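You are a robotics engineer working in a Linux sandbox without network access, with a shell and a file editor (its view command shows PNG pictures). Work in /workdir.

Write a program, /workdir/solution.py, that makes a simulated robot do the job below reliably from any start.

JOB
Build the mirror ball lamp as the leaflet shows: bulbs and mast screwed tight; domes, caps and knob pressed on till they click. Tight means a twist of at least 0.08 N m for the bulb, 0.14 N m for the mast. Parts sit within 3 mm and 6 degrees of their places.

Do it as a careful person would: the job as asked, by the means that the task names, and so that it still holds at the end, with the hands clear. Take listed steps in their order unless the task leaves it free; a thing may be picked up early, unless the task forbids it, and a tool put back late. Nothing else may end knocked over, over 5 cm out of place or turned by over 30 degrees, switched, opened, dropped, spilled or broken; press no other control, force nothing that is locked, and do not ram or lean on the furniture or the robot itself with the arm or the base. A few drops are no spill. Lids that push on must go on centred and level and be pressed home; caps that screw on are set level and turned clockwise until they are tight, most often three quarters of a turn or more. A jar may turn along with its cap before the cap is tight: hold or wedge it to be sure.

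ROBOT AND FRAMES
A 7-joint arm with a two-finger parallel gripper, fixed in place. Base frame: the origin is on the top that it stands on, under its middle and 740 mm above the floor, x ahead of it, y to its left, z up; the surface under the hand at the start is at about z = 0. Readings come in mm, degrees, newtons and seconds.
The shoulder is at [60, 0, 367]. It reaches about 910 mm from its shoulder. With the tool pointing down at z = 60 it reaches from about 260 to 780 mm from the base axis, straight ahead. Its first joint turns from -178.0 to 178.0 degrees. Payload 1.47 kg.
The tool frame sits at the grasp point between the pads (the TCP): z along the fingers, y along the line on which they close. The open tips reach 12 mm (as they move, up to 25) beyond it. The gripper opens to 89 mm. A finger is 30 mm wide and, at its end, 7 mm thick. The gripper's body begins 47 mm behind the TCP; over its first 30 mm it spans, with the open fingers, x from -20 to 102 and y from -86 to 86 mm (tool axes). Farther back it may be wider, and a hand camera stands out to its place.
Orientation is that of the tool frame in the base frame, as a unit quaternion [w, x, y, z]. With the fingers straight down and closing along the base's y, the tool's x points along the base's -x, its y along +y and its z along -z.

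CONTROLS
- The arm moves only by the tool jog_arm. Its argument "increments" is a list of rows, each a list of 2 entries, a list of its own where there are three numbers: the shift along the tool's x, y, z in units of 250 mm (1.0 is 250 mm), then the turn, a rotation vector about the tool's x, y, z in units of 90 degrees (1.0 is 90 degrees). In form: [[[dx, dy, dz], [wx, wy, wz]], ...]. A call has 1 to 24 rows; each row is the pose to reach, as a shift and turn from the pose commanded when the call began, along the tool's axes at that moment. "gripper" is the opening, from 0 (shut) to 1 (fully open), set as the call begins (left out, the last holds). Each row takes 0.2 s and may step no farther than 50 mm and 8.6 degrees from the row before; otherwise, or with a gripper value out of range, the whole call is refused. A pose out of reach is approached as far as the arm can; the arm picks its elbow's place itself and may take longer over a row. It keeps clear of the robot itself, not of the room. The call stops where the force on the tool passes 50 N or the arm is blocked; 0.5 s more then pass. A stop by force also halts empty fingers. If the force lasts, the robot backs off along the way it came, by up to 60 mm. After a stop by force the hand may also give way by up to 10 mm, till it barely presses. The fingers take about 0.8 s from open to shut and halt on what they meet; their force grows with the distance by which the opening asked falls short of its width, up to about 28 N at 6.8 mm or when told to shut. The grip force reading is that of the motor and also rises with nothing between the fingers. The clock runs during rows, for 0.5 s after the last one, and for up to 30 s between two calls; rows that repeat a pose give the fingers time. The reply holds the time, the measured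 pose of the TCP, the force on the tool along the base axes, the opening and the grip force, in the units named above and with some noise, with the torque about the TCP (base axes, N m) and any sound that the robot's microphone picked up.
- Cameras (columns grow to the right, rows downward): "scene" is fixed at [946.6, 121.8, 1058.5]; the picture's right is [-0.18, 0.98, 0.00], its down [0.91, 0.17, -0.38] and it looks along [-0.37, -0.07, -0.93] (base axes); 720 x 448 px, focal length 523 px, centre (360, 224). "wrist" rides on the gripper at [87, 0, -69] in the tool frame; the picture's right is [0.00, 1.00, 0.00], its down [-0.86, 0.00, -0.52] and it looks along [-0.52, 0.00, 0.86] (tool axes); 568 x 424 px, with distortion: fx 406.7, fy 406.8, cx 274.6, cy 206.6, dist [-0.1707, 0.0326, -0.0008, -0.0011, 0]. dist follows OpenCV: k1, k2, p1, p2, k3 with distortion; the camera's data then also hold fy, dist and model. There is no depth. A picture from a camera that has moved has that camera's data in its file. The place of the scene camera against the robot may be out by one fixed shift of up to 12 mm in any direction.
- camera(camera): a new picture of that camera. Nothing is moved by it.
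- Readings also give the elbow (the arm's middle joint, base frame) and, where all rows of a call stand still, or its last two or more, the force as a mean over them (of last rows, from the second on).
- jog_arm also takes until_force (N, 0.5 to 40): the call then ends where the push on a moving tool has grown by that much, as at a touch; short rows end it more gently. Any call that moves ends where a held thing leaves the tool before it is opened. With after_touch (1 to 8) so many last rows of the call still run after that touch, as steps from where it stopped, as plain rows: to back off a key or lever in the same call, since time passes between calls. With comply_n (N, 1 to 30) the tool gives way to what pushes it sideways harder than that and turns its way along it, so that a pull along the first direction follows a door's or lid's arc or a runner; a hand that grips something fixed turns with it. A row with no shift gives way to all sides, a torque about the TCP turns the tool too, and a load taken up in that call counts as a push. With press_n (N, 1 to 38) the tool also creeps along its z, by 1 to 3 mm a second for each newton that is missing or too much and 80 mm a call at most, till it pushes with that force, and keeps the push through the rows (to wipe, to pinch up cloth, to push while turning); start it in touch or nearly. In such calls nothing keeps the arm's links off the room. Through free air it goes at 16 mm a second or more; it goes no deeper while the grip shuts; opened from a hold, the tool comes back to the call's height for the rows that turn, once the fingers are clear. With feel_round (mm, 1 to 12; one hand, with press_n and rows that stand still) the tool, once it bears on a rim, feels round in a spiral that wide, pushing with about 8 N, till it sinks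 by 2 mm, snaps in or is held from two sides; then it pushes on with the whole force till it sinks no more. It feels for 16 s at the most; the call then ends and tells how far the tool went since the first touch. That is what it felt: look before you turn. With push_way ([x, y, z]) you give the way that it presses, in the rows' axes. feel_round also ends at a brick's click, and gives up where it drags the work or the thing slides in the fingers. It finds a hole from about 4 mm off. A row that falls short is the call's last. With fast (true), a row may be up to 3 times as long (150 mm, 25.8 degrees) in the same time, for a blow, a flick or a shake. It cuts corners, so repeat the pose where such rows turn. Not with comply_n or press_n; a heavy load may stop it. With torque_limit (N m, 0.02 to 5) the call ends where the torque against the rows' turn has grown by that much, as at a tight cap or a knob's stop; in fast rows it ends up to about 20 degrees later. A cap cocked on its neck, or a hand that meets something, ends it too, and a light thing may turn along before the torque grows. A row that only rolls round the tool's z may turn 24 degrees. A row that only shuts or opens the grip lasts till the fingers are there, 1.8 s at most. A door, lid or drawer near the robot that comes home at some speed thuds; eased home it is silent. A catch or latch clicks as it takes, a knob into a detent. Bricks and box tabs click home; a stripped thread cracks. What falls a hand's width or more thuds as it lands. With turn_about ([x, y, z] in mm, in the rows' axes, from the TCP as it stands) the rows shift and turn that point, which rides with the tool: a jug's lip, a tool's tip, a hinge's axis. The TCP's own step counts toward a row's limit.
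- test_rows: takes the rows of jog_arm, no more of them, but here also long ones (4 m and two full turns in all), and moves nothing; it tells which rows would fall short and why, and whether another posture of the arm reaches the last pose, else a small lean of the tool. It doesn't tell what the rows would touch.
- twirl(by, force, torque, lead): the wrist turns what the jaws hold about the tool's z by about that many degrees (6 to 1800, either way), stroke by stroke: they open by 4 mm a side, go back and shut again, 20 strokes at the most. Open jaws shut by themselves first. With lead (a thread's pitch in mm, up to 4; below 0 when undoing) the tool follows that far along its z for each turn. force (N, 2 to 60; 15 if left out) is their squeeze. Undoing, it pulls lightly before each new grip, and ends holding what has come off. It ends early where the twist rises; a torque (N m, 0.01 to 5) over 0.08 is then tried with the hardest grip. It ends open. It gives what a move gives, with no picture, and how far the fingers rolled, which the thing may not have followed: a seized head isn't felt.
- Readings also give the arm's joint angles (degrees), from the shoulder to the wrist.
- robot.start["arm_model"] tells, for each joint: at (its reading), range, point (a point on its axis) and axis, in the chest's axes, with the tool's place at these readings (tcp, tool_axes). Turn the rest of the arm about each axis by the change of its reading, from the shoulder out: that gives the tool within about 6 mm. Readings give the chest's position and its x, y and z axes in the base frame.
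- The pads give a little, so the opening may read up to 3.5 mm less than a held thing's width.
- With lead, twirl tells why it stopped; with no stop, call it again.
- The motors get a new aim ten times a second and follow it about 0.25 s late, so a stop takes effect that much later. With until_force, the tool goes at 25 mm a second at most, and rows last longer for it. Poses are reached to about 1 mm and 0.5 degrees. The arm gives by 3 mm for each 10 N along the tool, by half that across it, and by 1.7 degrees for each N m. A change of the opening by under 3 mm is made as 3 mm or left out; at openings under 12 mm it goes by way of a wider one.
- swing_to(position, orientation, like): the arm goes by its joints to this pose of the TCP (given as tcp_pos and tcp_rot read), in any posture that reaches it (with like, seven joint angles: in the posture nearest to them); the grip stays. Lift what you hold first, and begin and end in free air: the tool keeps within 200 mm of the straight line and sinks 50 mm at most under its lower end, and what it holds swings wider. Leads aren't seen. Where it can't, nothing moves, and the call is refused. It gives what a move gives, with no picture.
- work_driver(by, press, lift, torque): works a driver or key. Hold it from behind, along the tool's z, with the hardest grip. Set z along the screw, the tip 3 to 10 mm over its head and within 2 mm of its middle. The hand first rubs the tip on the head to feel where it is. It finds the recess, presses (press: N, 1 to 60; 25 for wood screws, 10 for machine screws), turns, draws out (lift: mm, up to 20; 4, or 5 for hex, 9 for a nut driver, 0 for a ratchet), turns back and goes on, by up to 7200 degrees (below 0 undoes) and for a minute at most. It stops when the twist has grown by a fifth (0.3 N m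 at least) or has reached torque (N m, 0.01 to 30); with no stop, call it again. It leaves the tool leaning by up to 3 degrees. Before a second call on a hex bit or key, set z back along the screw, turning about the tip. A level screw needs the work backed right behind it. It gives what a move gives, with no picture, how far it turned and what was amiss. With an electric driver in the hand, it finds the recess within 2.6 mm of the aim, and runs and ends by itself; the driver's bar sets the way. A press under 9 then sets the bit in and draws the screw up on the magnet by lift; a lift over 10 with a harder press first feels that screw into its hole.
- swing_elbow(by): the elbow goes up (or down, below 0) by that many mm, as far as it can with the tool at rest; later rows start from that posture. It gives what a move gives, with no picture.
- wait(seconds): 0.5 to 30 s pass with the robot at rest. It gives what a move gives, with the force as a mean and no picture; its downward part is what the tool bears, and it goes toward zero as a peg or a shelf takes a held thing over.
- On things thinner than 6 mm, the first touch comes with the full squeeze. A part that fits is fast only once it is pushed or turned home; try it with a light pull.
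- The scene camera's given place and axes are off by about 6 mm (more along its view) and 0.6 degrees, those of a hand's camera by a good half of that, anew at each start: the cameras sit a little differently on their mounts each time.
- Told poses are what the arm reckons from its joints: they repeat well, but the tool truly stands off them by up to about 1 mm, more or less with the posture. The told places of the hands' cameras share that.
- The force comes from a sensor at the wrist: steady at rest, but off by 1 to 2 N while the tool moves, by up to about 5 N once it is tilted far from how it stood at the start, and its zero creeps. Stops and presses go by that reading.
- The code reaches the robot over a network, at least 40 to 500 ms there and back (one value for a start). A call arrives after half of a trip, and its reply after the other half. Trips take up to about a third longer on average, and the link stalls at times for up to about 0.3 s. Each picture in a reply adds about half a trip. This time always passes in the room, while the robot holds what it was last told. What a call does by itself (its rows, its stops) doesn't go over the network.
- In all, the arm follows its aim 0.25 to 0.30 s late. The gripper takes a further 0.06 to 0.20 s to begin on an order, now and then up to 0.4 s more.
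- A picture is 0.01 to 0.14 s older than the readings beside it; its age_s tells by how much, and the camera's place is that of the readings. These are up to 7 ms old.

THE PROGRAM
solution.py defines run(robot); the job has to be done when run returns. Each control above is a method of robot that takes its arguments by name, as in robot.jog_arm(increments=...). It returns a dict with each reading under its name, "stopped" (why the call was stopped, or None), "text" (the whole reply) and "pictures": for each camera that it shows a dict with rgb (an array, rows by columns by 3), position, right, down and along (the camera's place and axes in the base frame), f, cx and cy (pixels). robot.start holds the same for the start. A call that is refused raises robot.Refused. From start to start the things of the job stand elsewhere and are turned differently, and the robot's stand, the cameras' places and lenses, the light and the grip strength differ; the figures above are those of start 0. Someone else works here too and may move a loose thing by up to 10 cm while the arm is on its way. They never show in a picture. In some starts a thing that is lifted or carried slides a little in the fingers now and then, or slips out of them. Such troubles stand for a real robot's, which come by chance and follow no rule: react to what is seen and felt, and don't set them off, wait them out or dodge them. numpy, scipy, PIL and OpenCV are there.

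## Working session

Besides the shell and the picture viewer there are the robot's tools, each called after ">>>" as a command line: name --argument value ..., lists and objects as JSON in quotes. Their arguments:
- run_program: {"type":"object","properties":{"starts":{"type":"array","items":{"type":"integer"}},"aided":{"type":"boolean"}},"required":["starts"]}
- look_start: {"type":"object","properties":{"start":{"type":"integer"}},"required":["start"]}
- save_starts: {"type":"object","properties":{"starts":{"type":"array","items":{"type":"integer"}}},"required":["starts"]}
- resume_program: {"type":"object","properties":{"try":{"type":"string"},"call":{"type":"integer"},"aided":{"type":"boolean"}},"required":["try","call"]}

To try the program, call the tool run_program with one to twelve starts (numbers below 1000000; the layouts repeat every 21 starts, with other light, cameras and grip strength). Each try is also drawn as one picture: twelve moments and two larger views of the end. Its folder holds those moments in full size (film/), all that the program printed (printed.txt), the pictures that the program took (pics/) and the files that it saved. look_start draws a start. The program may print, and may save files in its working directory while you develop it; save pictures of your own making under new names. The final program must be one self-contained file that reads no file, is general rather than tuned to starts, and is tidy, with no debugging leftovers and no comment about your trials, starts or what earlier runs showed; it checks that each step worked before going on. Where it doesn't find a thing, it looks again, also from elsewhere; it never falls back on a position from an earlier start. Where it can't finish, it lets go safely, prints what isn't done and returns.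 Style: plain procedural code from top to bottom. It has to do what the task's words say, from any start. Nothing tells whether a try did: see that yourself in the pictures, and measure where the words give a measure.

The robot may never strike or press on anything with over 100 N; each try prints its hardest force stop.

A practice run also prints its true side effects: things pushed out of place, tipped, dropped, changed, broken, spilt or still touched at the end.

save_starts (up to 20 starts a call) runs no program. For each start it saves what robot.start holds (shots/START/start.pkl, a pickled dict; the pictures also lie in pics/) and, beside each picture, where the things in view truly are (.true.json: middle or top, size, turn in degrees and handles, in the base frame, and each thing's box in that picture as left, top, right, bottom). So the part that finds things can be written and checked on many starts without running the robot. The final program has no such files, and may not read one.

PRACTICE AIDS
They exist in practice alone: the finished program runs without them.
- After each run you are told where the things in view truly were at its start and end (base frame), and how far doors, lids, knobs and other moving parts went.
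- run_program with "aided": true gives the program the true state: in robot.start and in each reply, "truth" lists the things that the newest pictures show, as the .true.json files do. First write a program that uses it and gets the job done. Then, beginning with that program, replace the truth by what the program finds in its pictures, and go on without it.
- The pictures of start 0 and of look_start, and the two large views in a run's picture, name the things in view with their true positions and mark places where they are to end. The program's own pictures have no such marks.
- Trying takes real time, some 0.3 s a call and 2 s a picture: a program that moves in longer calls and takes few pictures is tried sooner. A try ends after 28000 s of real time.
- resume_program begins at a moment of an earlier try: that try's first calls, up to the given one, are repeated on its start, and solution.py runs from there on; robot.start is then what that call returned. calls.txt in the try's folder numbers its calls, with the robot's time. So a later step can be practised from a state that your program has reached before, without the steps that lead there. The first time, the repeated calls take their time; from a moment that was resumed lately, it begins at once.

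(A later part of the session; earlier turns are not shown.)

View /workdir/tmp/o.png

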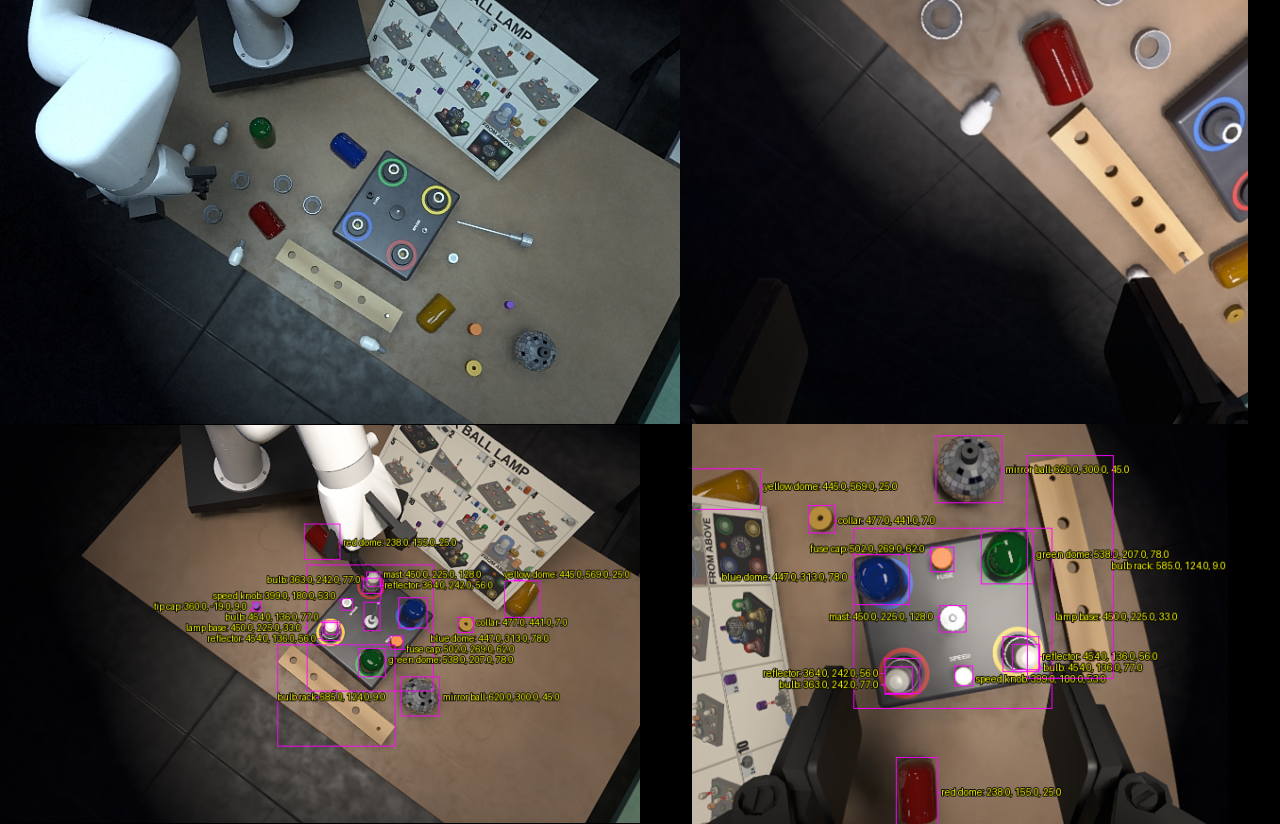

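```bash
cd /workdir; ls src; wc -l src/*; cat src/d_pictures.py
```

```text
a_head.py
b_parts.py
c_arm.py
c_room.py
d_pictures.py
e_finding.py
f_motion.py
g_looking.py
h_planning.py
i_handling.py
ib_raking.py
j_building.py
z_dbg.py
    88 src/a_head.py
   111 src/b_parts.py
   122 src/c_arm.py
   108 src/c_room.py
   386 src/d_pictures.py
   277 src/e_finding.py
   190 src/f_motion.py
   345 src/g_looking.py
   251 src/h_planning.py
   242 src/i_handling.py
   141 src/ib_raking.py
   284 src/j_building.py
    62 src/z_dbg.py
  2607 total
# ---------------------------------------------------------------- pictures

TABLE_TINT = np.array([0.19, -0.20])
# Hue (degrees in the plane of log red/green and log blue/green), its spread, and the least saturation.
HUES = {"red": (-3, 28, 0.25), "orange": (-48, 17, 0.5), "yellow": (-82, 17, 0.36), "green": (-145, 40, 0.18),
        "blue": (120, 32, 0.24), "purple": (62, 28, 0.3), "tan": (-52, 24, 0.17), "pale": (-75, 36, 0.1)}


def ramp(value, low, high):
    return np.clip((value - low) / (high - low), 0, 1)


def told_camera(picture):
    axes = np.column_stack([picture["right"], picture["down"], picture["along"]])
    return pose(picture["position"], Rotation.from_matrix(axes).as_matrix())


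def log_tints(picture):
    """Per pixel: log brightness, log red/green and log blue/green."""
    logs = np.log(cv2.GaussianBlur(picture["rgb"].astype(np.float32), (0, 0), 0.8) + 4)
    return np.dstack([logs.mean(axis=2), logs[..., 0] - logs[..., 1], logs[..., 2] - logs[..., 1]])


def colour_cast(pictures):
    """How far a camera's colours are off, judged by the table, which is the commonest warm colour."""
    tints = np.vstack([log_tints(picture)[::2, ::2].reshape(-1, 3) for picture in pictures])
    warm = tints[(tints[:, 0] > 3.8) & (tints[:, 0] < 5.35) & (tints[:, 1] - tints[:, 2] > 0.22), 1:]
    counts, reds, blues = np.histogram2d(*warm.T, bins=60, range=[[-0.3, 0.9], [-0.9, 0.3]])
    i, j = np.unravel_index(cv2.GaussianBlur(counts, (0, 0), 1.5).argmax(), counts.shape)
    return np.median(warm[np.hypot(warm[:, 0] - reds[i], warm[:, 1] - blues[j]) < 0.1], axis=0) - TABLE_TINT


def make_view(picture, camera, balls):
    """A picture made ready for matching. Pixels that the given balls (the robot) cover are marked as hidden."""
    lens = [[picture["f"], 0, picture["cx"]], [0, picture.get("fy", picture["f"]), picture["cy"]], [0, 0, 1.0]]
    view = dict(pose=told_camera(picture), lens=np.array(lens), dist=picture.get("dist", np.zeros(5)),
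                hidden=np.zeros(picture["rgb"].shape[:2], bool))
    if camera == "wrist":
        view["tool"] = view["pose"] @ inverse(state["told_mount"])
        view["pose"] = view["tool"] @ state["camera_mount"]
    light, red, blue = np.moveaxis(log_tints(picture) - np.r_[0, state["cast"][camera]].astype(np.float32), 2, 0)
    hue, saturation = np.degrees(np.arctan2(blue, red)), np.hypot(red, blue)
    warmth = (red * TABLE_TINT[0] + blue * TABLE_TINT[1]) / (TABLE_TINT @ TABLE_TINT)
    colours = {name: ramp(np.abs((hue - middle + 180) % 360 - 180), spread * 1.2, spread * 0.7)
               * ramp(saturation, least * 0.7, least * 1.2) * ramp(light, 2.2, 2.8)
               for name, (middle, spread, least) in HUES.items()}
    colours["grey"] = ramp(warmth, 0.75, 0.4) * ramp(saturation, 0.45, 0.3) * ramp(light, 2.9, 3.5)
    colours["table"] = ramp(np.hypot(red - TABLE_TINT[0], blue - TABLE_TINT[1]), 0.16, 0.1) * ramp(light, 3.0, 3.4)
    colours["paper"] = ramp(warmth, 1.0, 0.75) * ramp(saturation, 0.4, 0.3) * ramp(light, 4.1, 4.6)
    tan = np.maximum(colours.pop("tan"), colours.pop("pale") * ramp(light, 5.1, 5.3))
    tan = tan * ramp(saturation, 0.7, 0.55) + 1e-4
    around = cv2.blur(light * tan, (121, 121)) / cv2.blur(tan, (121, 121))
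    colours["wood"] = tan * ramp(light - around, 0.04, 0.18)
    colours["hole"] = ramp(cv2.morphologyEx(light, cv2.MORPH_BLACKHAT, np.ones((27, 27))), 0.08, 0.3)
    brighter = ramp(cv2.morphologyEx(light, cv2.MORPH_TOPHAT, np.ones((27, 27))), 0.15, 0.35)
    neutral = ramp(warmth, 1.0, 0.75) * ramp(saturation, 0.45, 0.3)
    colours["white"] = np.maximum(brighter * neutral, 0.6 * colours["grey"])
    view["colours"] = {name: colour.astype(np.float16) for name, colour in colours.items()}

    logs = np.log(cv2.GaussianBlur(picture["rgb"].astype(np.float32), (0, 0), 0.7) + 40)
    view["shades"] = logs @ np.array([[0.33, 0.34, 0.33], [1.6, -1.6, 0], [0.8, 0.8, -1.6]], np.float32).T
    dx, dy = (cv2.Sobel(view["shades"], cv2.CV_32F, *order, scale=1 / 8) for order in ((1, 0), (0, 1)))
    xx, xy, yy = (cv2.GaussianBlur((a * b).sum(axis=2), (0, 0), 0.9) for a, b in ((dx, dx), (dx, dy), (dy, dy)))
    view["noise"] = np.sqrt(np.median((xx + yy)[light > 3.8])) if (light > 3.8).any() else 0.01
    view["grain"] = np.dstack([xx - yy, 2 * xy]) / (xx + yy + 0.02 ** 2 + (2 * view["noise"]) ** 2)[..., None]
    view["hidden"] = cover(view, balls)
    return view


def project(view, points):
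    """Pixels of these points. Those behind the camera or far off to its side land outside the picture."""
    local = (np.asarray(points, float) - view["pose"][:3, 3]) @ view["pose"][:3, :3]
    depth = np.maximum(local[..., 2], 1e-3)
    x, y = local[..., 0] / depth, local[..., 1] / depth
    k1, k2, p1, p2, k3 = view["dist"]
    square = np.minimum(x * x + y * y, 2.0)
    radial = 1 + square * (k1 + square * (k2 + square * k3))
    bent = np.stack([x * radial + 2 * p1 * x * y + p2 * (square + 2 * x * x),
                     y * radial + 2 * p2 * x * y + p1 * (square + 2 * y * y)], axis=-1)
    return np.clip(bent * view["lens"].diagonal()[:2] + view["lens"][:2, 2], -5000, 5000)


def pixel_size(view, point):
    return np.linalg.norm(point - view["pose"][:3, 3], axis=-1) / view["lens"][0, 0]


def cover(view, balls):
    """The mask of the pixels that these balls cover."""
    mask = np.zeros(view["hidden"].shape, np.uint8)
    depths = (balls[:, :3] - view["pose"][:3, 3]) @ view["pose"][:3, 2]
    for pixel, radius, depth in zip(project(view, balls[:, :3]), balls[:, 3], depths):
        if depth > 3 * radius:
            cv2.circle(mask, (round(pixel[0]), round(pixel[1])), round(radius * view["lens"][0, 0] / depth + 2), 1, -1)
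    return mask.astype(bool)


def sample(image, pixels):
    """The nearest pixels' values; those of the border outside the picture."""
    columns, rows = np.moveaxis(np.rint(pixels).astype(int), -1, 0)
    return image[np.clip(rows, 0, image.shape[0] - 1), np.clip(columns, 0, image.shape[1] - 1)].astype(np.float32)


def shown(view, pixels, hidden=None):
    height, width = view["hidden"].shape
    inside = (pixels[..., 0] > 2) & (pixels[..., 0] < width - 3) & (pixels[..., 1] > 2) & (pixels[..., 1] < height - 3)
    return inside & (sample(view["hidden"] if hidden is None else hidden, pixels) == 0)


# ---------------------------------------------------------------- what things look like

LAMP_CIRCLES = [(31.15, PLATE_TOP), (25.1, PLATE_TOP), (11.15, SOCKET_TOP), (7, SOCKET_TOP - 0.7)]


def circle(middle, radius, count):
    angles = np.arange(count) * 2 * np.pi / count
    spokes = np.column_stack([np.cos(angles), np.sin(angles), np.zeros(count)])
    return np.asarray(middle, float) + radius * spokes, np.cross(UP, spokes)


def polygon(corners, spacing):
    points, tangents = [], []
    for a, b in zip(np.array(corners, float), np.roll(corners, -1, axis=0)):
        count = int(np.linalg.norm(b - a) / spacing)
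        points.append(a + (np.arange(count)[:, None] + 0.5) / count * (b - a))
        tangents.append(np.tile(unit(b - a), (count, 1)))
    return np.vstack(points), np.vstack(tangents)


def block(middle, half, top, foot=0.0):
    """Points along the upper and lower edges of a box."""
    corners = np.array([(-1, -1), (1, -1), (1, 1), (-1, 1)]) * half + middle
    return np.vstack([polygon(np.c_[corners, [height] * 4], 24)[0] for height in (foot, top)]
                     + [np.c_[corners, [height] * 4] for height in (foot, top)])


def pieces_of(kind):
    """Convex pieces that make up a thing, each as points in the thing's frame."""
    if kind == "lamp":
        return [block((0, 0), PLATE_HALF, PLATE_TOP)] + [
            np.vstack([circle((*spot, height), radius, 12)[0] for height in (PLATE_TOP, top)])
            for spot, radius, top in LAMP_POSTS]
    if kind == "rack":
        return [block((RACK_MIDDLE, 0), RACK_HALF, RACK_TOP)]
    if kind == "leaflet":
        top = [(x, LEAFLET_BACK, LEAFLET_TOP) for x in np.linspace(-LEAFLET_HALF_WIDTH, LEAFLET_HALF_WIDTH, 20)]
        return [np.vstack([block((0, 90), (LEAFLET_HALF_WIDTH, 90), 0), top])]
    if kind == "stand":
        return [block(STAND_MIDDLE, STAND_HALF, 100, 60)] + [
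            np.vstack([circle((0, 0, height), radius, 24)[0] for height in heights])
            for radius, heights in ((102, (0, 60)), (70, (100, 300)))]
    rings = [circle((0, 0, height), radius, 20)[0] for radius, height in PARTS[kind]["outline"]]
    return [np.vstack(pair) for pair in zip(rings, rings[1:])]


def silhouettes(view, things, margin=1):
    """The mask of the pixels that these things cover, and so many more round them."""
    mask = np.zeros(view["hidden"].shape, np.uint8)
    for thing in things:
        for piece in pieces_of(thing["kind"]):
            points = apply(thing["pose"], piece)
            points = points[(points - view["pose"][:3, 3]) @ view["pose"][:3, 2] > 15]
            if len(points) > 2:
                cv2.fillConvexPoly(mask, cv2.convexHull(np.rint(project(view, points)).astype(np.int32)), 1)
    return cv2.dilate(mask, np.ones((2 * margin + 1,) * 2)) > 0


@functools.cache
def part_edges(kind, slant, distance, spacing):
    """The edges that a part shows, in its own frame: points, tangents and points just inside.

    The eye is on the side of x, at this distance from the part's middle and this angle from its axis.
    """
    eye = turn([0, 1, 0], slant) @ UP * distance + UP * length_of(kind) / 2
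    profile = np.array([(0, 0)] + PARTS[kind]["outline"] + [(0, length_of(kind))], float)
    steps = np.diff(profile, axis=0)
    normals = unit(steps[:, ::-1] * [1, -1])
    distance = max(eye[0], 1e-6)
    rows = []  # radius, height, angle, tangent (outward, round, up), normal (outward, up)
    for i, (radius, height) in enumerate(profile[1:-1]):
        before, after = normals[i], normals[i + 1]
        if before[0] * after[1] - before[1] * after[0] > 0:
            count = int(2 * np.pi * radius / spacing) + 1
            angles = np.arange(count) * 2 * np.pi / count
            faces = [out * (distance * np.cos(angles) - radius) + up * (eye[2] - height) > 0
                     for out, up in (before, after)]
            keep = faces[0] | faces[1] if before @ after < 0.5 else faces[0] ^ faces[1]
            rows += [(radius, height, angle, 0, 1, 0, *unit(before + after)) for angle in angles[keep]]
    for start, step, normal in zip(profile, steps, normals):
        if normal[0] > 0.2:
            cosine = (start[0] - normal[1] * (eye[2] - start[1]) / normal[0]) / distance
            count = round(np.hypot(*step) / spacing) if abs(cosine) < 1 else 0
            rows += [(*(start + step * (k + 0.5) / count), side * np.arccos(cosine), -normal[1], 0, normal[0], *normal)
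                     for k in range(count) for side in (-1, 1)]
    radius, height, angle, t_out, t_round, t_up, n_out, n_up = np.array(rows).T[..., None]
    spokes = np.hstack([np.cos(angle), np.sin(angle), 0 * angle])
    points, tangents = radius * spokes + height * UP, t_out * spokes + t_round * np.cross(UP, spokes) + t_up * UP
    inner = points - (0.22 * radius + 1) * (n_out * spokes + n_up * UP)
    path = points[:, None] + unit(eye - points)[:, None] * np.array([2, 4, 7, 11, 16, 23, 32, 45])[:, None]
    keep = (np.hypot(path[..., 0], path[..., 1]) > radius_of(kind, path[..., 2]) - 0.8).all(axis=1)
    rim, rim_tangents = hole_edges(kind, eye, spacing)
    return np.vstack([points[keep], rim]), np.vstack([tangents[keep], rim_tangents]), inner


def hole_edges(kind, eye, spacing):
    """The rim of the hole that a part shows to this eye, if any, in its own frame: points and tangents."""
    part = PARTS[kind]
    hole = (part.get("mouth"), 0) if eye[2] < 0 else part.get("bore") if eye[2] > length_of(kind) else None
    if not (hole and hole[0]):
        return np.zeros((2, 0, 3))
    rim, tangents = circle([0, 0, hole[1]], hole[0], int(2 * np.pi * hole[0] / spacing) + 4)
    top = rim + (eye - rim) * (length_of(kind) - hole[1]) / (eye[2] - hole[1]) * (hole[1] > 0)
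    keep = np.hypot(top[:, 0], top[:, 1]) < radius_of(kind) - 1
    return rim[keep], tangents[keep]


def edges_of(kind, frame, view, spacing):
    """In the base frame: edge points, their tangents, and points that should have the thing's colour."""
    if kind == "lamp":
        lines = [circle((x, y, height), radius, int(6.3 * radius / spacing)) for x, y in SOCKETS.values()
                 for radius, height in LAMP_CIRCLES]
        inner = np.zeros((0, 3))
    elif kind == "rack":
        corners = np.array([(-1, -1), (1, -1), (1, 1), (-1, 1)]) * RACK_HALF + [RACK_MIDDLE, 0]
        lines = [polygon(np.c_[corners, [RACK_TOP] * 4], spacing * 2)]
        lines += [circle((x, y, RACK_TOP), 7.6, int(60 / spacing)) for x, y in RACK_HOLES]
        inner = (lines[0][0] - [RACK_MIDDLE, 0, 0]) * [0.95, 0.7, 1] + [RACK_MIDDLE, 0, 0]
    elif kind == "leaflet":
        half, middle = LEAFLET_HALF_WIDTH, np.array([0, LEAFLET_BACK, LEAFLET_TOP]) / 2
        lines = [polygon([(-half, 0, 0), (half, 0, 0), (half, *middle[1:] * 2), (-half, *middle[1:] * 2)], spacing * 3)]
        inner = (lines[0][0] - middle) * 0.96 + middle
    else:
        x, y, z = (view["pose"][:3, 3] - middle_of(kind, frame)) @ frame[:3, :3]
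        side = max(math.hypot(x, y), 1e-9)
        slant = 2 * round(math.degrees(math.atan2(side, z)) / 2)
        distance = 1.07 ** round(math.log(math.hypot(side, z), 1.07))
        points, tangents, inner = part_edges(kind, slant, distance, spacing)
        frame = frame @ pose([0, 0, 0], [[x / side, -y / side, 0], [y / side, x / side, 0], [0, 0, 1]])
        lines = [(points, tangents)]
    points, tangents = (np.vstack(column) for column in zip(*lines))
    return apply(frame, points), tangents @ frame[:3, :3].T, apply(frame, inner)


def colour_map(view, kind):
    return view["colours"][PARTS[kind]["colour"] if kind in PARTS else "wood" if kind == "rack" else "paper"]


def edge_pixels(view, points, tangents):
    pixels = project(view, points)
    along = unit(project(view, points + 0.3 * tangents) - pixels)
    return pixels, np.column_stack([along[:, 1], -along[:, 0]])


def doubled(normals):
    """Directions with their angles doubled, as the grain map holds them."""
    return np.column_stack([normals[:, 0] ** 2 - normals[:, 1] ** 2, 2 * normals[:, 0] * normals[:, 1]])


# ---------------------------------------------------------------- fitting a pose to the edges

def edge_offsets(view, points, tangents, reach, hidden=None):
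    """For the visible points: the point, its normal in the picture, the pixels to the nearest clear edge, a weight."""
    pixels, normals = edge_pixels(view, points, tangents)
    seen = shown(view, pixels, hidden)
    points, pixels, normals = points[seen], pixels[seen], normals[seen]
    if not len(points):
        return points, normals, np.zeros(0), np.zeros(0)
    steps = np.arange(-reach - 1.5, reach + 1.6, 0.25)
    lines = (pixels[:, None] + normals[:, None] * steps[:, None]).astype(np.float32)
    shades = cv2.remap(view["shades"], lines[..., 0], lines[..., 1], cv2.INTER_LINEAR, borderMode=cv2.BORDER_REPLICATE)
    slope, steps = np.linalg.norm(shades[:, 4:] - shades[:, :-4], axis=2), steps[2:-2]
    peaks = (slope >= np.roll(slope, 1, axis=1)) & (slope >= np.roll(slope, -1, axis=1)) & (np.abs(steps) <= reach)
    best = (np.sqrt(slope) * peaks * np.exp(-0.5 * (steps / reach) ** 2)).argmax(axis=1)
    strength = (slope * peaks)[np.arange(len(best)), best]
    share = np.clip(slope - 0.7 * strength[:, None], 0, None) * (np.abs(steps - steps[best, None]) < 1.1)
    offsets = (share * steps).sum(axis=1) / (share.sum(axis=1) + 1e-9)
    facing = ramp((sample(view["grain"], pixels + normals * offsets[:, None]) * doubled(normals)).sum(axis=1), 0, 0.6)
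    return points, normals, offsets, facing * ramp(strength, 1.5 * view["noise"], 1.5 * view["noise"] + 0.04)


def edge_matches(view, points, tangents, spot, hidden):
    """For each visible one of these edge points of a thing at this spot, how well the picture shows it, up to 1."""
    _, _, offsets, weights = edge_offsets(view, points, tangents, 2.5, hidden)
    return weights * np.exp(-0.5 * (offsets / (0.8 + 0.3 / pixel_size(view, spot))) ** 2)


def likeness(view, kind, frame, hidden=None):
    """How well the picture shows this thing there: (edges, colour, share of it in view), each up to 1."""
    points, tangents, inner = edges_of(kind, frame, view, 1.5)
    matches = edge_matches(view, points, tangents, frame[:3, 3], hidden)
    if len(matches) < 8:
        return 0.0, 0.0, 0.0
    inner = project(view, inner)
    inner = inner[shown(view, inner, hidden)]
    colour = sample(colour_map(view, kind), inner).mean() if len(inner) else 1.0
    return matches.mean(), colour, len(matches) / len(points)


def hole_match(view, kind, frame, hidden):
    """How well the picture shows the hole in the part's end that faces the camera.

    With no hole to see it is middling: more than such a rim would match by chance, which grows with its size.
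    """
    rim, tangents = hole_edges(kind, apply(inverse(frame), view["pose"][:3, 3]), 0.7)
    tries = [edge_matches(view, apply(frame, rim + [x, y, 0]), tangents @ frame[:3, :3].T, frame[:3, 3], hidden)
             for x, y in itertools.product((-0.7, 0, 0.7), repeat=2) if len(rim)]
    return max((matches.mean() for matches in tries if len(matches) > 12), default=0.22 + PARTS[kind]["mouth"] / 32)


def ring_offsets(view, frame, reach, hidden):
    """The same for the middle lines of the lamp's coloured rings, which can be told from much farther off."""
    rows = []
    for colour, spot in SOCKETS.items():
        points, tangents = circle((*spot, PLATE_TOP), 28.15, 60)
        points = apply(frame, points)
        pixels, normals = edge_pixels(view, points, tangents @ frame[:3, :3].T)
        seen = shown(view, pixels, hidden)
        half_band = 2.85 / pixel_size(view, points[0])
        steps = np.linspace(-1, 1, 41) * (reach + half_band + 1)
        band = sample(view["colours"][colour], pixels[seen, None] + normals[seen, None] * steps[:, None])
        width = band.sum(axis=1) * (steps[1] - steps[0]) / (2 * half_band)
        rows.append((points[seen], normals[seen], band @ steps / (band.sum(axis=1) + 1e-6),
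                     ramp(width, 0.3, 0.7) * ramp(width, 2.0, 1.6)))
    return [np.concatenate(column) for column in zip(*rows)]


def offsets_of(view, kind, frame, reach, hidden=None):
    if kind == "lamp" and reach > 3:
        return ring_offsets(view, frame, reach, hidden)
    return edge_offsets(view, *edges_of(kind, frame, view, 1.5)[:2], reach, hidden)


def nudged(frame, twist):
    """The frame shifted (mm) and turned (degrees) in its own axes."""
    return frame @ pose(twist[:3], turn_matrix(twist[3:]))


def edge_motion(view, points, normals, frame):
    """The pixels by which the edge points move along their normals for each unit of a twist in this frame."""
    axes = frame[:3, :3].T[:, None]
    moves = np.concatenate([axes + 0 * points, np.radians(np.cross(axes, points - frame[:3, 3]))])
    return ((project(view, points + 0.1 * moves) - project(view, points)) * normals).sum(axis=2).T / 0.1


def robust_step(motion, offsets, weights, reach, moved, spread):
    """The change of the unknowns that brings the model onto the edges, held back by how far they may stray."""
    step, prior = np.zeros(len(spread)), np.diag(1 / np.square(spread))
    for scale in (reach, reach / 2, reach / 3, reach / 4):
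        trust = weights / (1 + ((offsets - motion @ step) / scale) ** 2) ** 2 * 0.5
        step = np.linalg.solve(motion.T @ (motion * trust[:, None]) + prior,
                               motion.T @ (offsets * trust) - prior @ moved)
    return step


def fit_pose(views, kind, frame, spread, pivot=None, reach=4, masks=None):
    """The pose near frame that fits the pictures. spread: how far it may stray, in the axes of pivot."""
    if pivot is None:
        pivot = pose(middle_of(kind, frame) if kind in PARTS else frame[:3, 3])
    local, moved = inverse(pivot) @ frame, np.zeros(6)
    for reach in (reach, 0.7 * reach + 0.6, 0.4 * reach + 1.2, 2, 2):
        rows = []
        for view, hidden in zip(views, masks or [None] * len(views)):
            points, normals, offsets, weights = offsets_of(view, kind, frame, reach, hidden)
            motion = edge_motion(view, points, normals, shifted(pivot, pivot[:3, :3] @ moved[:3]))
            rows.append((motion, offsets, weights))
        moved += robust_step(*(np.concatenate(column) for column in zip(*rows)), reach, moved, spread)
        frame = nudged(pivot, moved) @ local
    return frame


def calibrate(views, lamp):
    """Corrects the place of the hand's camera on its mount, from pictures of the lamp. Gives the lamp's pose."""
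    spread = np.array([4, 4, 4, 0.6, 0.6, 0.6, 10, 10, 1, 0.15, 0.15, 4])
    first_mount, first_lamp, moved = state["camera_mount"], lamp, np.zeros(12)
    for reach in (14, 12, 9, 6, 4, 2.5, 2, 2):
        rows = []
        for view in views:
            points, normals, offsets, weights = offsets_of(view, "lamp", lamp, reach)
            motion = [-edge_motion(view, points, normals, view["pose"]), edge_motion(view, points, normals, lamp)]
            rows.append((np.hstack(motion), offsets, weights))
        moved += robust_step(*(np.concatenate(column) for column in zip(*rows)), reach, moved, spread)
        state["camera_mount"], lamp = nudged(first_mount, moved[:6]), nudged(first_lamp, moved[6:])
        for view in views:
            view["pose"] = view["tool"] @ state["camera_mount"]
    return lamp
```

```bash
cd /workdir; cat src/g_looking.py
```

```text
# ---------------------------------------------------------------- looking

SEARCH_ORDER = ["blue dome", "green dome", "yellow dome", "red dome", "ball", "fuse cap", "collar", "top cap", "mast",
                "bulb", "reflector", "knob", "fuse"]
CONVINCING = {"lamp": 0.15, "rack": 0.6, "leaflet": 0.31}  # The least support at which a big thing counts as found.


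def take_view(robot):
    """A picture of the hand's camera, with the hand and what it holds masked."""
    picture = robot.camera(camera="wrist")["pictures"]["wrist"]
    dbg_picture(picture)  # DBG
    return make_view(picture, "wrist", place_balls(state["tool"][None], loaded_hand())[0])


def sight_line():
    """The frame in the tool's axes whose z is the camera's line of sight, or the freest one past a held part."""
    if not state["held"]:
        return state["camera_mount"]
    probe = dict(state["empty_view"], pose=state["camera_mount"])
    room = cv2.distanceTransform(np.pad(~cover(probe, loaded_hand()), 1).astype(np.uint8), cv2.DIST_L2, 3)
    row, column = np.unravel_index(room.argmax(), room.shape)
    return state["camera_mount"] @ pose([0, 0, 0], swing_onto(UP, np.linalg.solve(probe["lens"], [column, row, 1])))


def viewpoints(points, distance, leans, yaw_step=30):
    """Tool poses from which the hand's camera looks at the points, and the lean of each."""
    cameras, slants = [], []
    for point in points:
        for lean in leans:
            for way in range(0, 360, 60) if lean else [0]:
                along = turn(heading(way), lean) @ -UP
                for yaw in range(0, 360, yaw_step):
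                    cameras.append(pose(point - along * distance, axes_from(along, heading(yaw))))
                    slants.append(lean)
    return np.array(cameras) @ inverse(sight_line()), np.array(slants)


def free_postures(tools, gap=25):
    """Joint angles for these tool poses, and their cost: infinite if out of reach or too near something."""
    joints, reached = postures(tools)
    costs = np.full(len(tools), np.inf)
    usable = np.flatnonzero(reached)
    usable = usable[posture_clearance(joints[usable]) > gap]
    costs[usable] = posture_cost(joints[usable]) + np.abs(joints[usable] - state["joints"]).max(axis=1) / 120
    return joints, costs


def arrive(robot, joints):
    """Tries to take the arm to a posture for which there are others, and tells whether it got there."""
    held = state["held"]
    try:
        travel(robot, joints)
    except Trouble as trouble:
        if held and not state["held"]:
            raise
        print(trouble)
        return False
    return True


def table_cells(views):
    """Spots on the table, 20 mm apart: all that lie within the outline of what the pictures show of it."""
    xs, ys = np.meshgrid(np.arange(-500, 1000, 20.0), np.arange(-1000, 1000, 20.0))
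    cells = np.column_stack([xs.ravel(), ys.ravel(), 0 * xs.ravel()])
    brown = np.zeros(len(cells), bool)
    for view in views:
        pixels = project(view, cells)
        brown |= shown(view, pixels) & (sample(view["colours"]["table"], pixels) > 0.7)
    brown = cv2.morphologyEx(brown.reshape(xs.shape).astype(np.uint8), cv2.MORPH_OPEN, np.ones((2, 2)), anchor=(0, 0))
    labels = cv2.connectedComponents(cv2.dilate(brown, np.ones((5, 5))))[1] * brown
    largest = labels == 1 + np.bincount(labels.ravel())[1:].argmax()
    outline = cv2.convexHull(cv2.findNonZero(largest.astype(np.uint8)))
    return cells[cv2.fillConvexPoly(np.zeros_like(brown), outline, 1).ravel() > 0]


def survey(robot, cells, distance=445):
    """Takes pictures from high up until the table within reach has been seen. Yields each as it comes."""
    reach = np.hypot(cells[:, 0], cells[:, 1])
    unseen = cells[(reach < 930) & (stand_clearance(np.c_[cells + UP * 80, 0 * reach][:, None]) > 0)]
    tools, slants = viewpoints(unseen[::17], distance, (0, 16), 60)
    joints, costs = free_postures(tools)
    usable = np.isfinite(costs)
    tools, joints, slants = tools[usable], joints[usable], slants[usable]
    probe = dict(state["empty_view"])
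    sights = []
    for tool in tools:
        probe["pose"] = tool @ state["camera_mount"]
        sights.append(shown(probe, project(probe, unseen)))
    sights, wanted = np.array(sights), np.ones(len(unseen), bool)
    while True:
        gains = (sights & wanted).sum(axis=1)
        moves = np.abs(joints - state["joints"]).max(axis=1)
        best = (gains * (1 - slants / 200) / (1 + 0.1 * posture_cost(joints) + moves / 600)).argmax()
        if gains[best] < 8:
            return
        if arrive(robot, joints[best]):
            wanted &= ~sights[best]
            yield take_view(robot)
        sights[best] = False


def look_at(robot, point, distance, leans=(0, 20), unlike=(), axis=None):
    """A picture of this point from an easy posture.

    If it can be, it is taken from another side than the given pictures, and from near either end of the given axis.
    """
    for farther in (1, 1.25, 1.6, 2.2):
        tools, slants = viewpoints([point], distance * farther, leans)
        joints, costs = free_postures(tools)
        costs += slants / 40
        if axis is not None:
            costs += 12 * ramp(np.abs((tools @ sight_line())[:, :3, 2] @ axis), 0.7, 0.4)
        for view in unlike:
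            turns = np.linalg.norm(turn_vector(view["tool"][:3, :3].T @ tools[:, :3, :3]), axis=1)
            costs += 6 * np.exp(-(turns / 60) ** 2)
        if np.isfinite(costs.min()) and arrive(robot, joints[costs.argmin()]):
            return take_view(robot)
    raise Trouble("no place to look from")


def look_closely(robot, point):
    """Two pictures of this point from close above it."""
    first = look_at(robot, point, 230, (0, 12, 25))
    return [first, look_at(robot, point, 230, (15, 25), [first])]


def mask_before(view, point, skip):
    """The mask of the hand and of the things that stand between the camera and this point."""
    eye = view["pose"][:3, 3]
    nearer = [thing for thing in obstacles(skip)
              if np.linalg.norm(apply(thing["pose"], bounds_of(thing["kind"])[0]) - eye) < np.linalg.norm(point - eye)
              and not (thing["kind"] in FLOORS and over(thing, point)[0])]
    return view["hidden"] | silhouettes(view, nearer)


def fit_loose(views, thing, frame, either_way):
    """Fits a part that lies about there to these pictures. Gives its pose and its match."""
    masks = [mask_before(view, middle_of(thing["kind"], frame), [thing]) for view in views]
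    return fit_resting(views, masks, thing["kind"], frame, either_way)


def tell_ends(robot, thing):
    """Settles which end of a loose part is which. A short, plain one tells it only by its hole, seen aslant."""
    kind, frame = thing["kind"], thing["pose"]
    if kind in ("knob", "fuse cap", "reflector", "top cap"):
        middle, over_end = middle_of(kind, frame), pose(UP * length_of(kind), turn([1, 0, 0], 180))
        DBG['tag'] = 'hole ' + kind  # DBG
        view = look_at(robot, middle, 210, (35, 50), axis=frame[:3, 2])
        hidden = mask_before(view, middle, [thing])
        fitted, score = fit_resting([view], [hidden], kind, frame, False)
        holes = [hole_match(view, kind, way, hidden) for way in (fitted, fitted @ over_end)]
        dbg('ends', kind, score, np.array(holes), unit(view["pose"][:3, 3] - middle) @ frame[:3, 2], 'err', dbg_error(kind, frame))  # DBG
        if score > 0.4 and abs(unit(view["pose"][:3, 3] - middle) @ frame[:3, 2]) > 0.5 and holes[1] > holes[0]:
            thing["pose"] = frame @ over_end
    thing["ends_known"] = True


def set_lamp(frame):
    """Notes where the lamp stands, and with it the parts that are on it."""
    state["lamp"]["pose"] = frame
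    for thing in state["things"]:
        if thing["seat"] is not None:
            thing["pose"] = frame @ thing["seat"]


def seated(kind, spot):
    """The part of this kind that is on the lamp at this spot, if any."""
    return next((thing for thing in state["things"] if thing["kind"] == kind and thing["seat"] is not None
                 and np.allclose(thing["seat"][:2, 3], spot)), None)


def place_fuse():
    """A fuse that is still in the rack stands in its hole."""
    for thing in state["things"]:
        if thing["racked"]:
            thing["pose"] = shifted(state["rack"]["pose"], UP * 5)


def loose(kind=None):
    return [thing for thing in state["things"]
            if thing["kind"] in PARTS and thing["seat"] is None and kind in (None, thing["kind"])]


def on_table(spots):
    return inland(spots) > -25


def strayed(thing):
    """Whether a loose part is known to lie on the lamp."""
    return thing["pose"] is not None and over(state["lamp"], middle_of(thing["kind"], thing["pose"]))[0]


def take_stock(views, fallen):
    """Finds all parts that lie loose on the table anew in these pictures."""
    things = [thing for thing in loose() if not (thing is state["held"] or thing["racked"] or strayed(thing))]
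    for thing in things:
        thing["pose"] = None
    for kind in SEARCH_ORDER:
        lost = [thing for thing in things if thing["kind"] == kind]
        found = detect(views, kind, resting_rises(kind, fallen), on_table) if lost else []
        dbg('assign', kind, [round(float(s), 2) for _, s in found[:len(lost) + 1]]) if lost else None  # DBG
        for thing, (frame, score) in zip(lost, found):
            if score > (0.33 if PARTS[kind]["colour"] in HUES else 0.5):
                thing.update(pose=frame, match=min(score, 0.75), ends_known=not (fallen or on_its_side(kind, frame)))


def find_big(robot, views, kind, more=()):
    """The pose of the lamp, the rack or the leaflet. Surveys the table again while the pictures leave it in doubt."""
    for distance in (500, 470, 445):
        frame, support = locate_big([*views, *more], kind)
        if support > CONVINCING[kind]:
            return frame
        views += survey(robot, state["table"], distance)
    return locate_big([*views, *more], kind)[0]


def explore(robot):
    """Finds the lamp, the rack, the leaflet and the parts, and calibrates the hand's camera on the way."""
    jog(robot, shifted(state["tool"], UP * max(0, 380 - state["tool"][2, 3])))
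    scene = make_view(robot.start["pictures"]["scene"], "scene", np.zeros((0, 4)))
    views = list(survey(robot, table_cells([scene])))
    picture = robot.camera(camera="scene")["pictures"]["scene"]
    robot_balls = np.vstack([place_balls(state["tool"][None], loaded_hand())[0], arm_balls(state["joints"][None])[0]])
    scene = make_view(picture, "scene", robot_balls)
    state["table"] = table_cells(views + [scene])
    lamp = find_big(robot, views, "lamp")
    set_lamp(calibrate(views, lamp))
    state["leaflet"]["pose"] = find_big(robot, views, "leaflet", [scene])
    close = []
    for leans in ((0,), (0, 25), (25,), (25,)):
        close.append(look_at(robot, apply(state["lamp"]["pose"], UP * PLATE_TOP), 280, leans, close))
    views += close
    set_lamp(calibrate(views, state["lamp"]["pose"]))
    frame, support = locate_big(views, "leaflet")
    if support > CONVINCING["leaflet"]:
        state["leaflet"]["pose"] = frame
    state["rack"]["pose"] = find_big(robot, views, "rack")
    place_fuse()
    take_stock(views, False)


def searches(robot, thing):
    """Looks for a part round where it was, then on the lamp, then all over the table. Yields the finds of each stage.

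    After repeated misses it allows that the part leans on something, or has pushed others from their places.
    """
    kind, views, stubborn = thing["kind"], [], thing["doubts"] > 1
    rises = resting_rises(kind, True) + leaning_rises(kind) * stubborn
    if thing["near"] is not None:
        near = thing["near"] * [1, 1, 0]
        for leans in ((0, 20), (20,)):
            views.append(look_at(robot, near, 400, leans, views))
        yield detect(views, kind, rises, lambda spots: np.linalg.norm(spots - near, axis=1) < 260)
    close = find_lamp(robot)
    for _ in range(2):
        close.append(look_at(robot, apply(state["lamp"]["pose"], UP * PLATE_TOP), 300, (20,), close))
    overhang = length_of(kind) / 2
    yield detect(close, kind, rises, lambda spots: over(state["lamp"], spots, overhang), state["lamp"])
    views += [*close, *survey(robot, state["table"], 445 - 30 * thing["doubts"])]
    if stubborn and kind != "fuse":
        take_stock(views, True)
        thing["pose"] = None
    yield detect(views, kind, rises, on_table)
    yield detect(views, kind, rises, lambda spots: over(state["rack"], spots, overhang), state["rack"])


def find_part(robot, thing):
    """Finds a part whose place is not known. The finds are looked at closely, till one of them is convincing."""
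    kind, fair = thing["kind"], PARTS[thing["kind"]].get("faint", 0.5)
    fits = [(None, fair - 0.05 * thing["doubts"])]
    for frame, score in (find for finds in searches(robot, thing) for find in finds[:3]):
        dbg('assign', kind, [round(float(score), 2)], middle_of(kind, frame), 'err', dbg_error(kind, frame))  # DBG
        if score > 0.75 * fits[0][1] and np.linalg.norm(frame[:2, 3]) < 1050:
            DBG['tag'] = 'find ' + kind  # DBG
            fits.append(fit_loose(look_closely(robot, middle_of(kind, frame)), thing, frame, True))
            dbg('close', kind, fits[-1][1], middle_of(kind, fits[-1][0]), 'err', dbg_error(kind, fits[-1][0]))  # DBG
            if fits[-1][1] > fair + 0.12:
                break
    frame, score = max(fits, key=lambda fit: fit[1])
    if frame is None:
        thing.update(near=None, doubts=min(thing["doubts"] + 1, 3))
        raise Trouble(f"the {kind} is not to be seen")
    dbg('found', kind, score, middle_of(kind, frame), 'err', dbg_error(kind, frame))  # DBG
    thing.update(pose=frame, match=min(score, 0.75), ends_known=False)
    tell_ends(robot, thing)


def refit_lamp(view, guess=None):
    """Fits the lamp anew to this picture. Tells whether it is seen about where it was; None if too little shows."""
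    before = state["lamp"]["pose"]
    set_lamp(before if guess is None else guess)
    hidden = view["hidden"] | silhouettes(view, [thing for thing in obstacles() if thing["kind"] in PARTS])
    fitted, fits = state["lamp"]["pose"], []
    for reach in (3, 10, 10):
        pivot = pose(apply(fitted, UP * PLATE_TOP))
        fitted = fit_pose([view], "lamp", fitted, [3, 3, 1, 0.15, 0.15, 1], pivot, reach, [hidden])
        fits.append((*likeness(view, "lamp", fitted, hidden)[::2], fitted))
        if fits[-1][0] > 0.8:
            break
    edges, share, fitted = max(fits, key=lambda fit: fit[0])
    dbg('lamp', (fitted - before)[:3, 3], 'edges', edges, 'share', share, len(fits))  # DBG
    seen = None if share < 0.04 else bool(edges > 0.6)
    set_lamp(fitted if seen else before)
    return seen


def find_lamp(robot):
    """Looks at the lamp, and for it if it is gone, till a fresh picture bears its place out. Gives the pictures."""
    views, guess = [], state["lamp"]["pose"]
    for _ in range(5):
        views.append(look_at(robot, apply(guess, UP * PLATE_TOP), 380, (0, 20), views))
        if refit_lamp(views[-1], guess):
            return views
        guess = locate_big(views, "lamp")[0]
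    raise Trouble("the lamp is not to be seen")


def find_rack(robot):
    """Looks for the rack, first round where it was."""
    views, middle = [], apply(state["rack"]["pose"], bounds_of("rack")[0])
    for distance in (450, 360):
        views.append(look_at(robot, middle, distance, (0, 20), views))
    state["rack"]["pose"] = find_big(robot, views, "rack")
    place_fuse()


def begin(robot):
    """Sets up the state from what the robot tells at the start."""
    start = robot.start
    learn_arm(start["arm_model"], np.array(start["chest position"]))
    state.update(held=None, shunned=[], swung=False)
    note(start)
    kinds = ["lamp", "rack", "leaflet"] + [kind for kind, part in PARTS.items() for _ in range(part["count"])]
    things = [dict(kind=kind, pose=None, near=None, seat=None, match=0.7, doubts=0, ends_known=True,
                   racked=kind == "fuse", parked=False) for kind in kinds]
    state.update(things=things, lamp=things[0], rack=things[1], leaflet=things[2],
                 cast={camera: colour_cast([picture]) for camera, picture in start["pictures"].items()},
                 told_mount=inverse(state["tool"]) @ told_camera(start["pictures"]["wrist"]))
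    state["camera_mount"] = state["told_mount"]
    view = make_view(start["pictures"]["wrist"], "wrist", place_balls(state["tool"][None], loaded_hand())[0])
    hand_and_border = np.pad(view["hidden"][1:-1, 1:-1], 1, constant_values=1).astype(np.uint8)
    state["empty_view"] = dict(lens=view["lens"], dist=view["dist"],
                               hidden=cv2.dilate(hand_and_border, np.ones((61, 61))) > 0)
```

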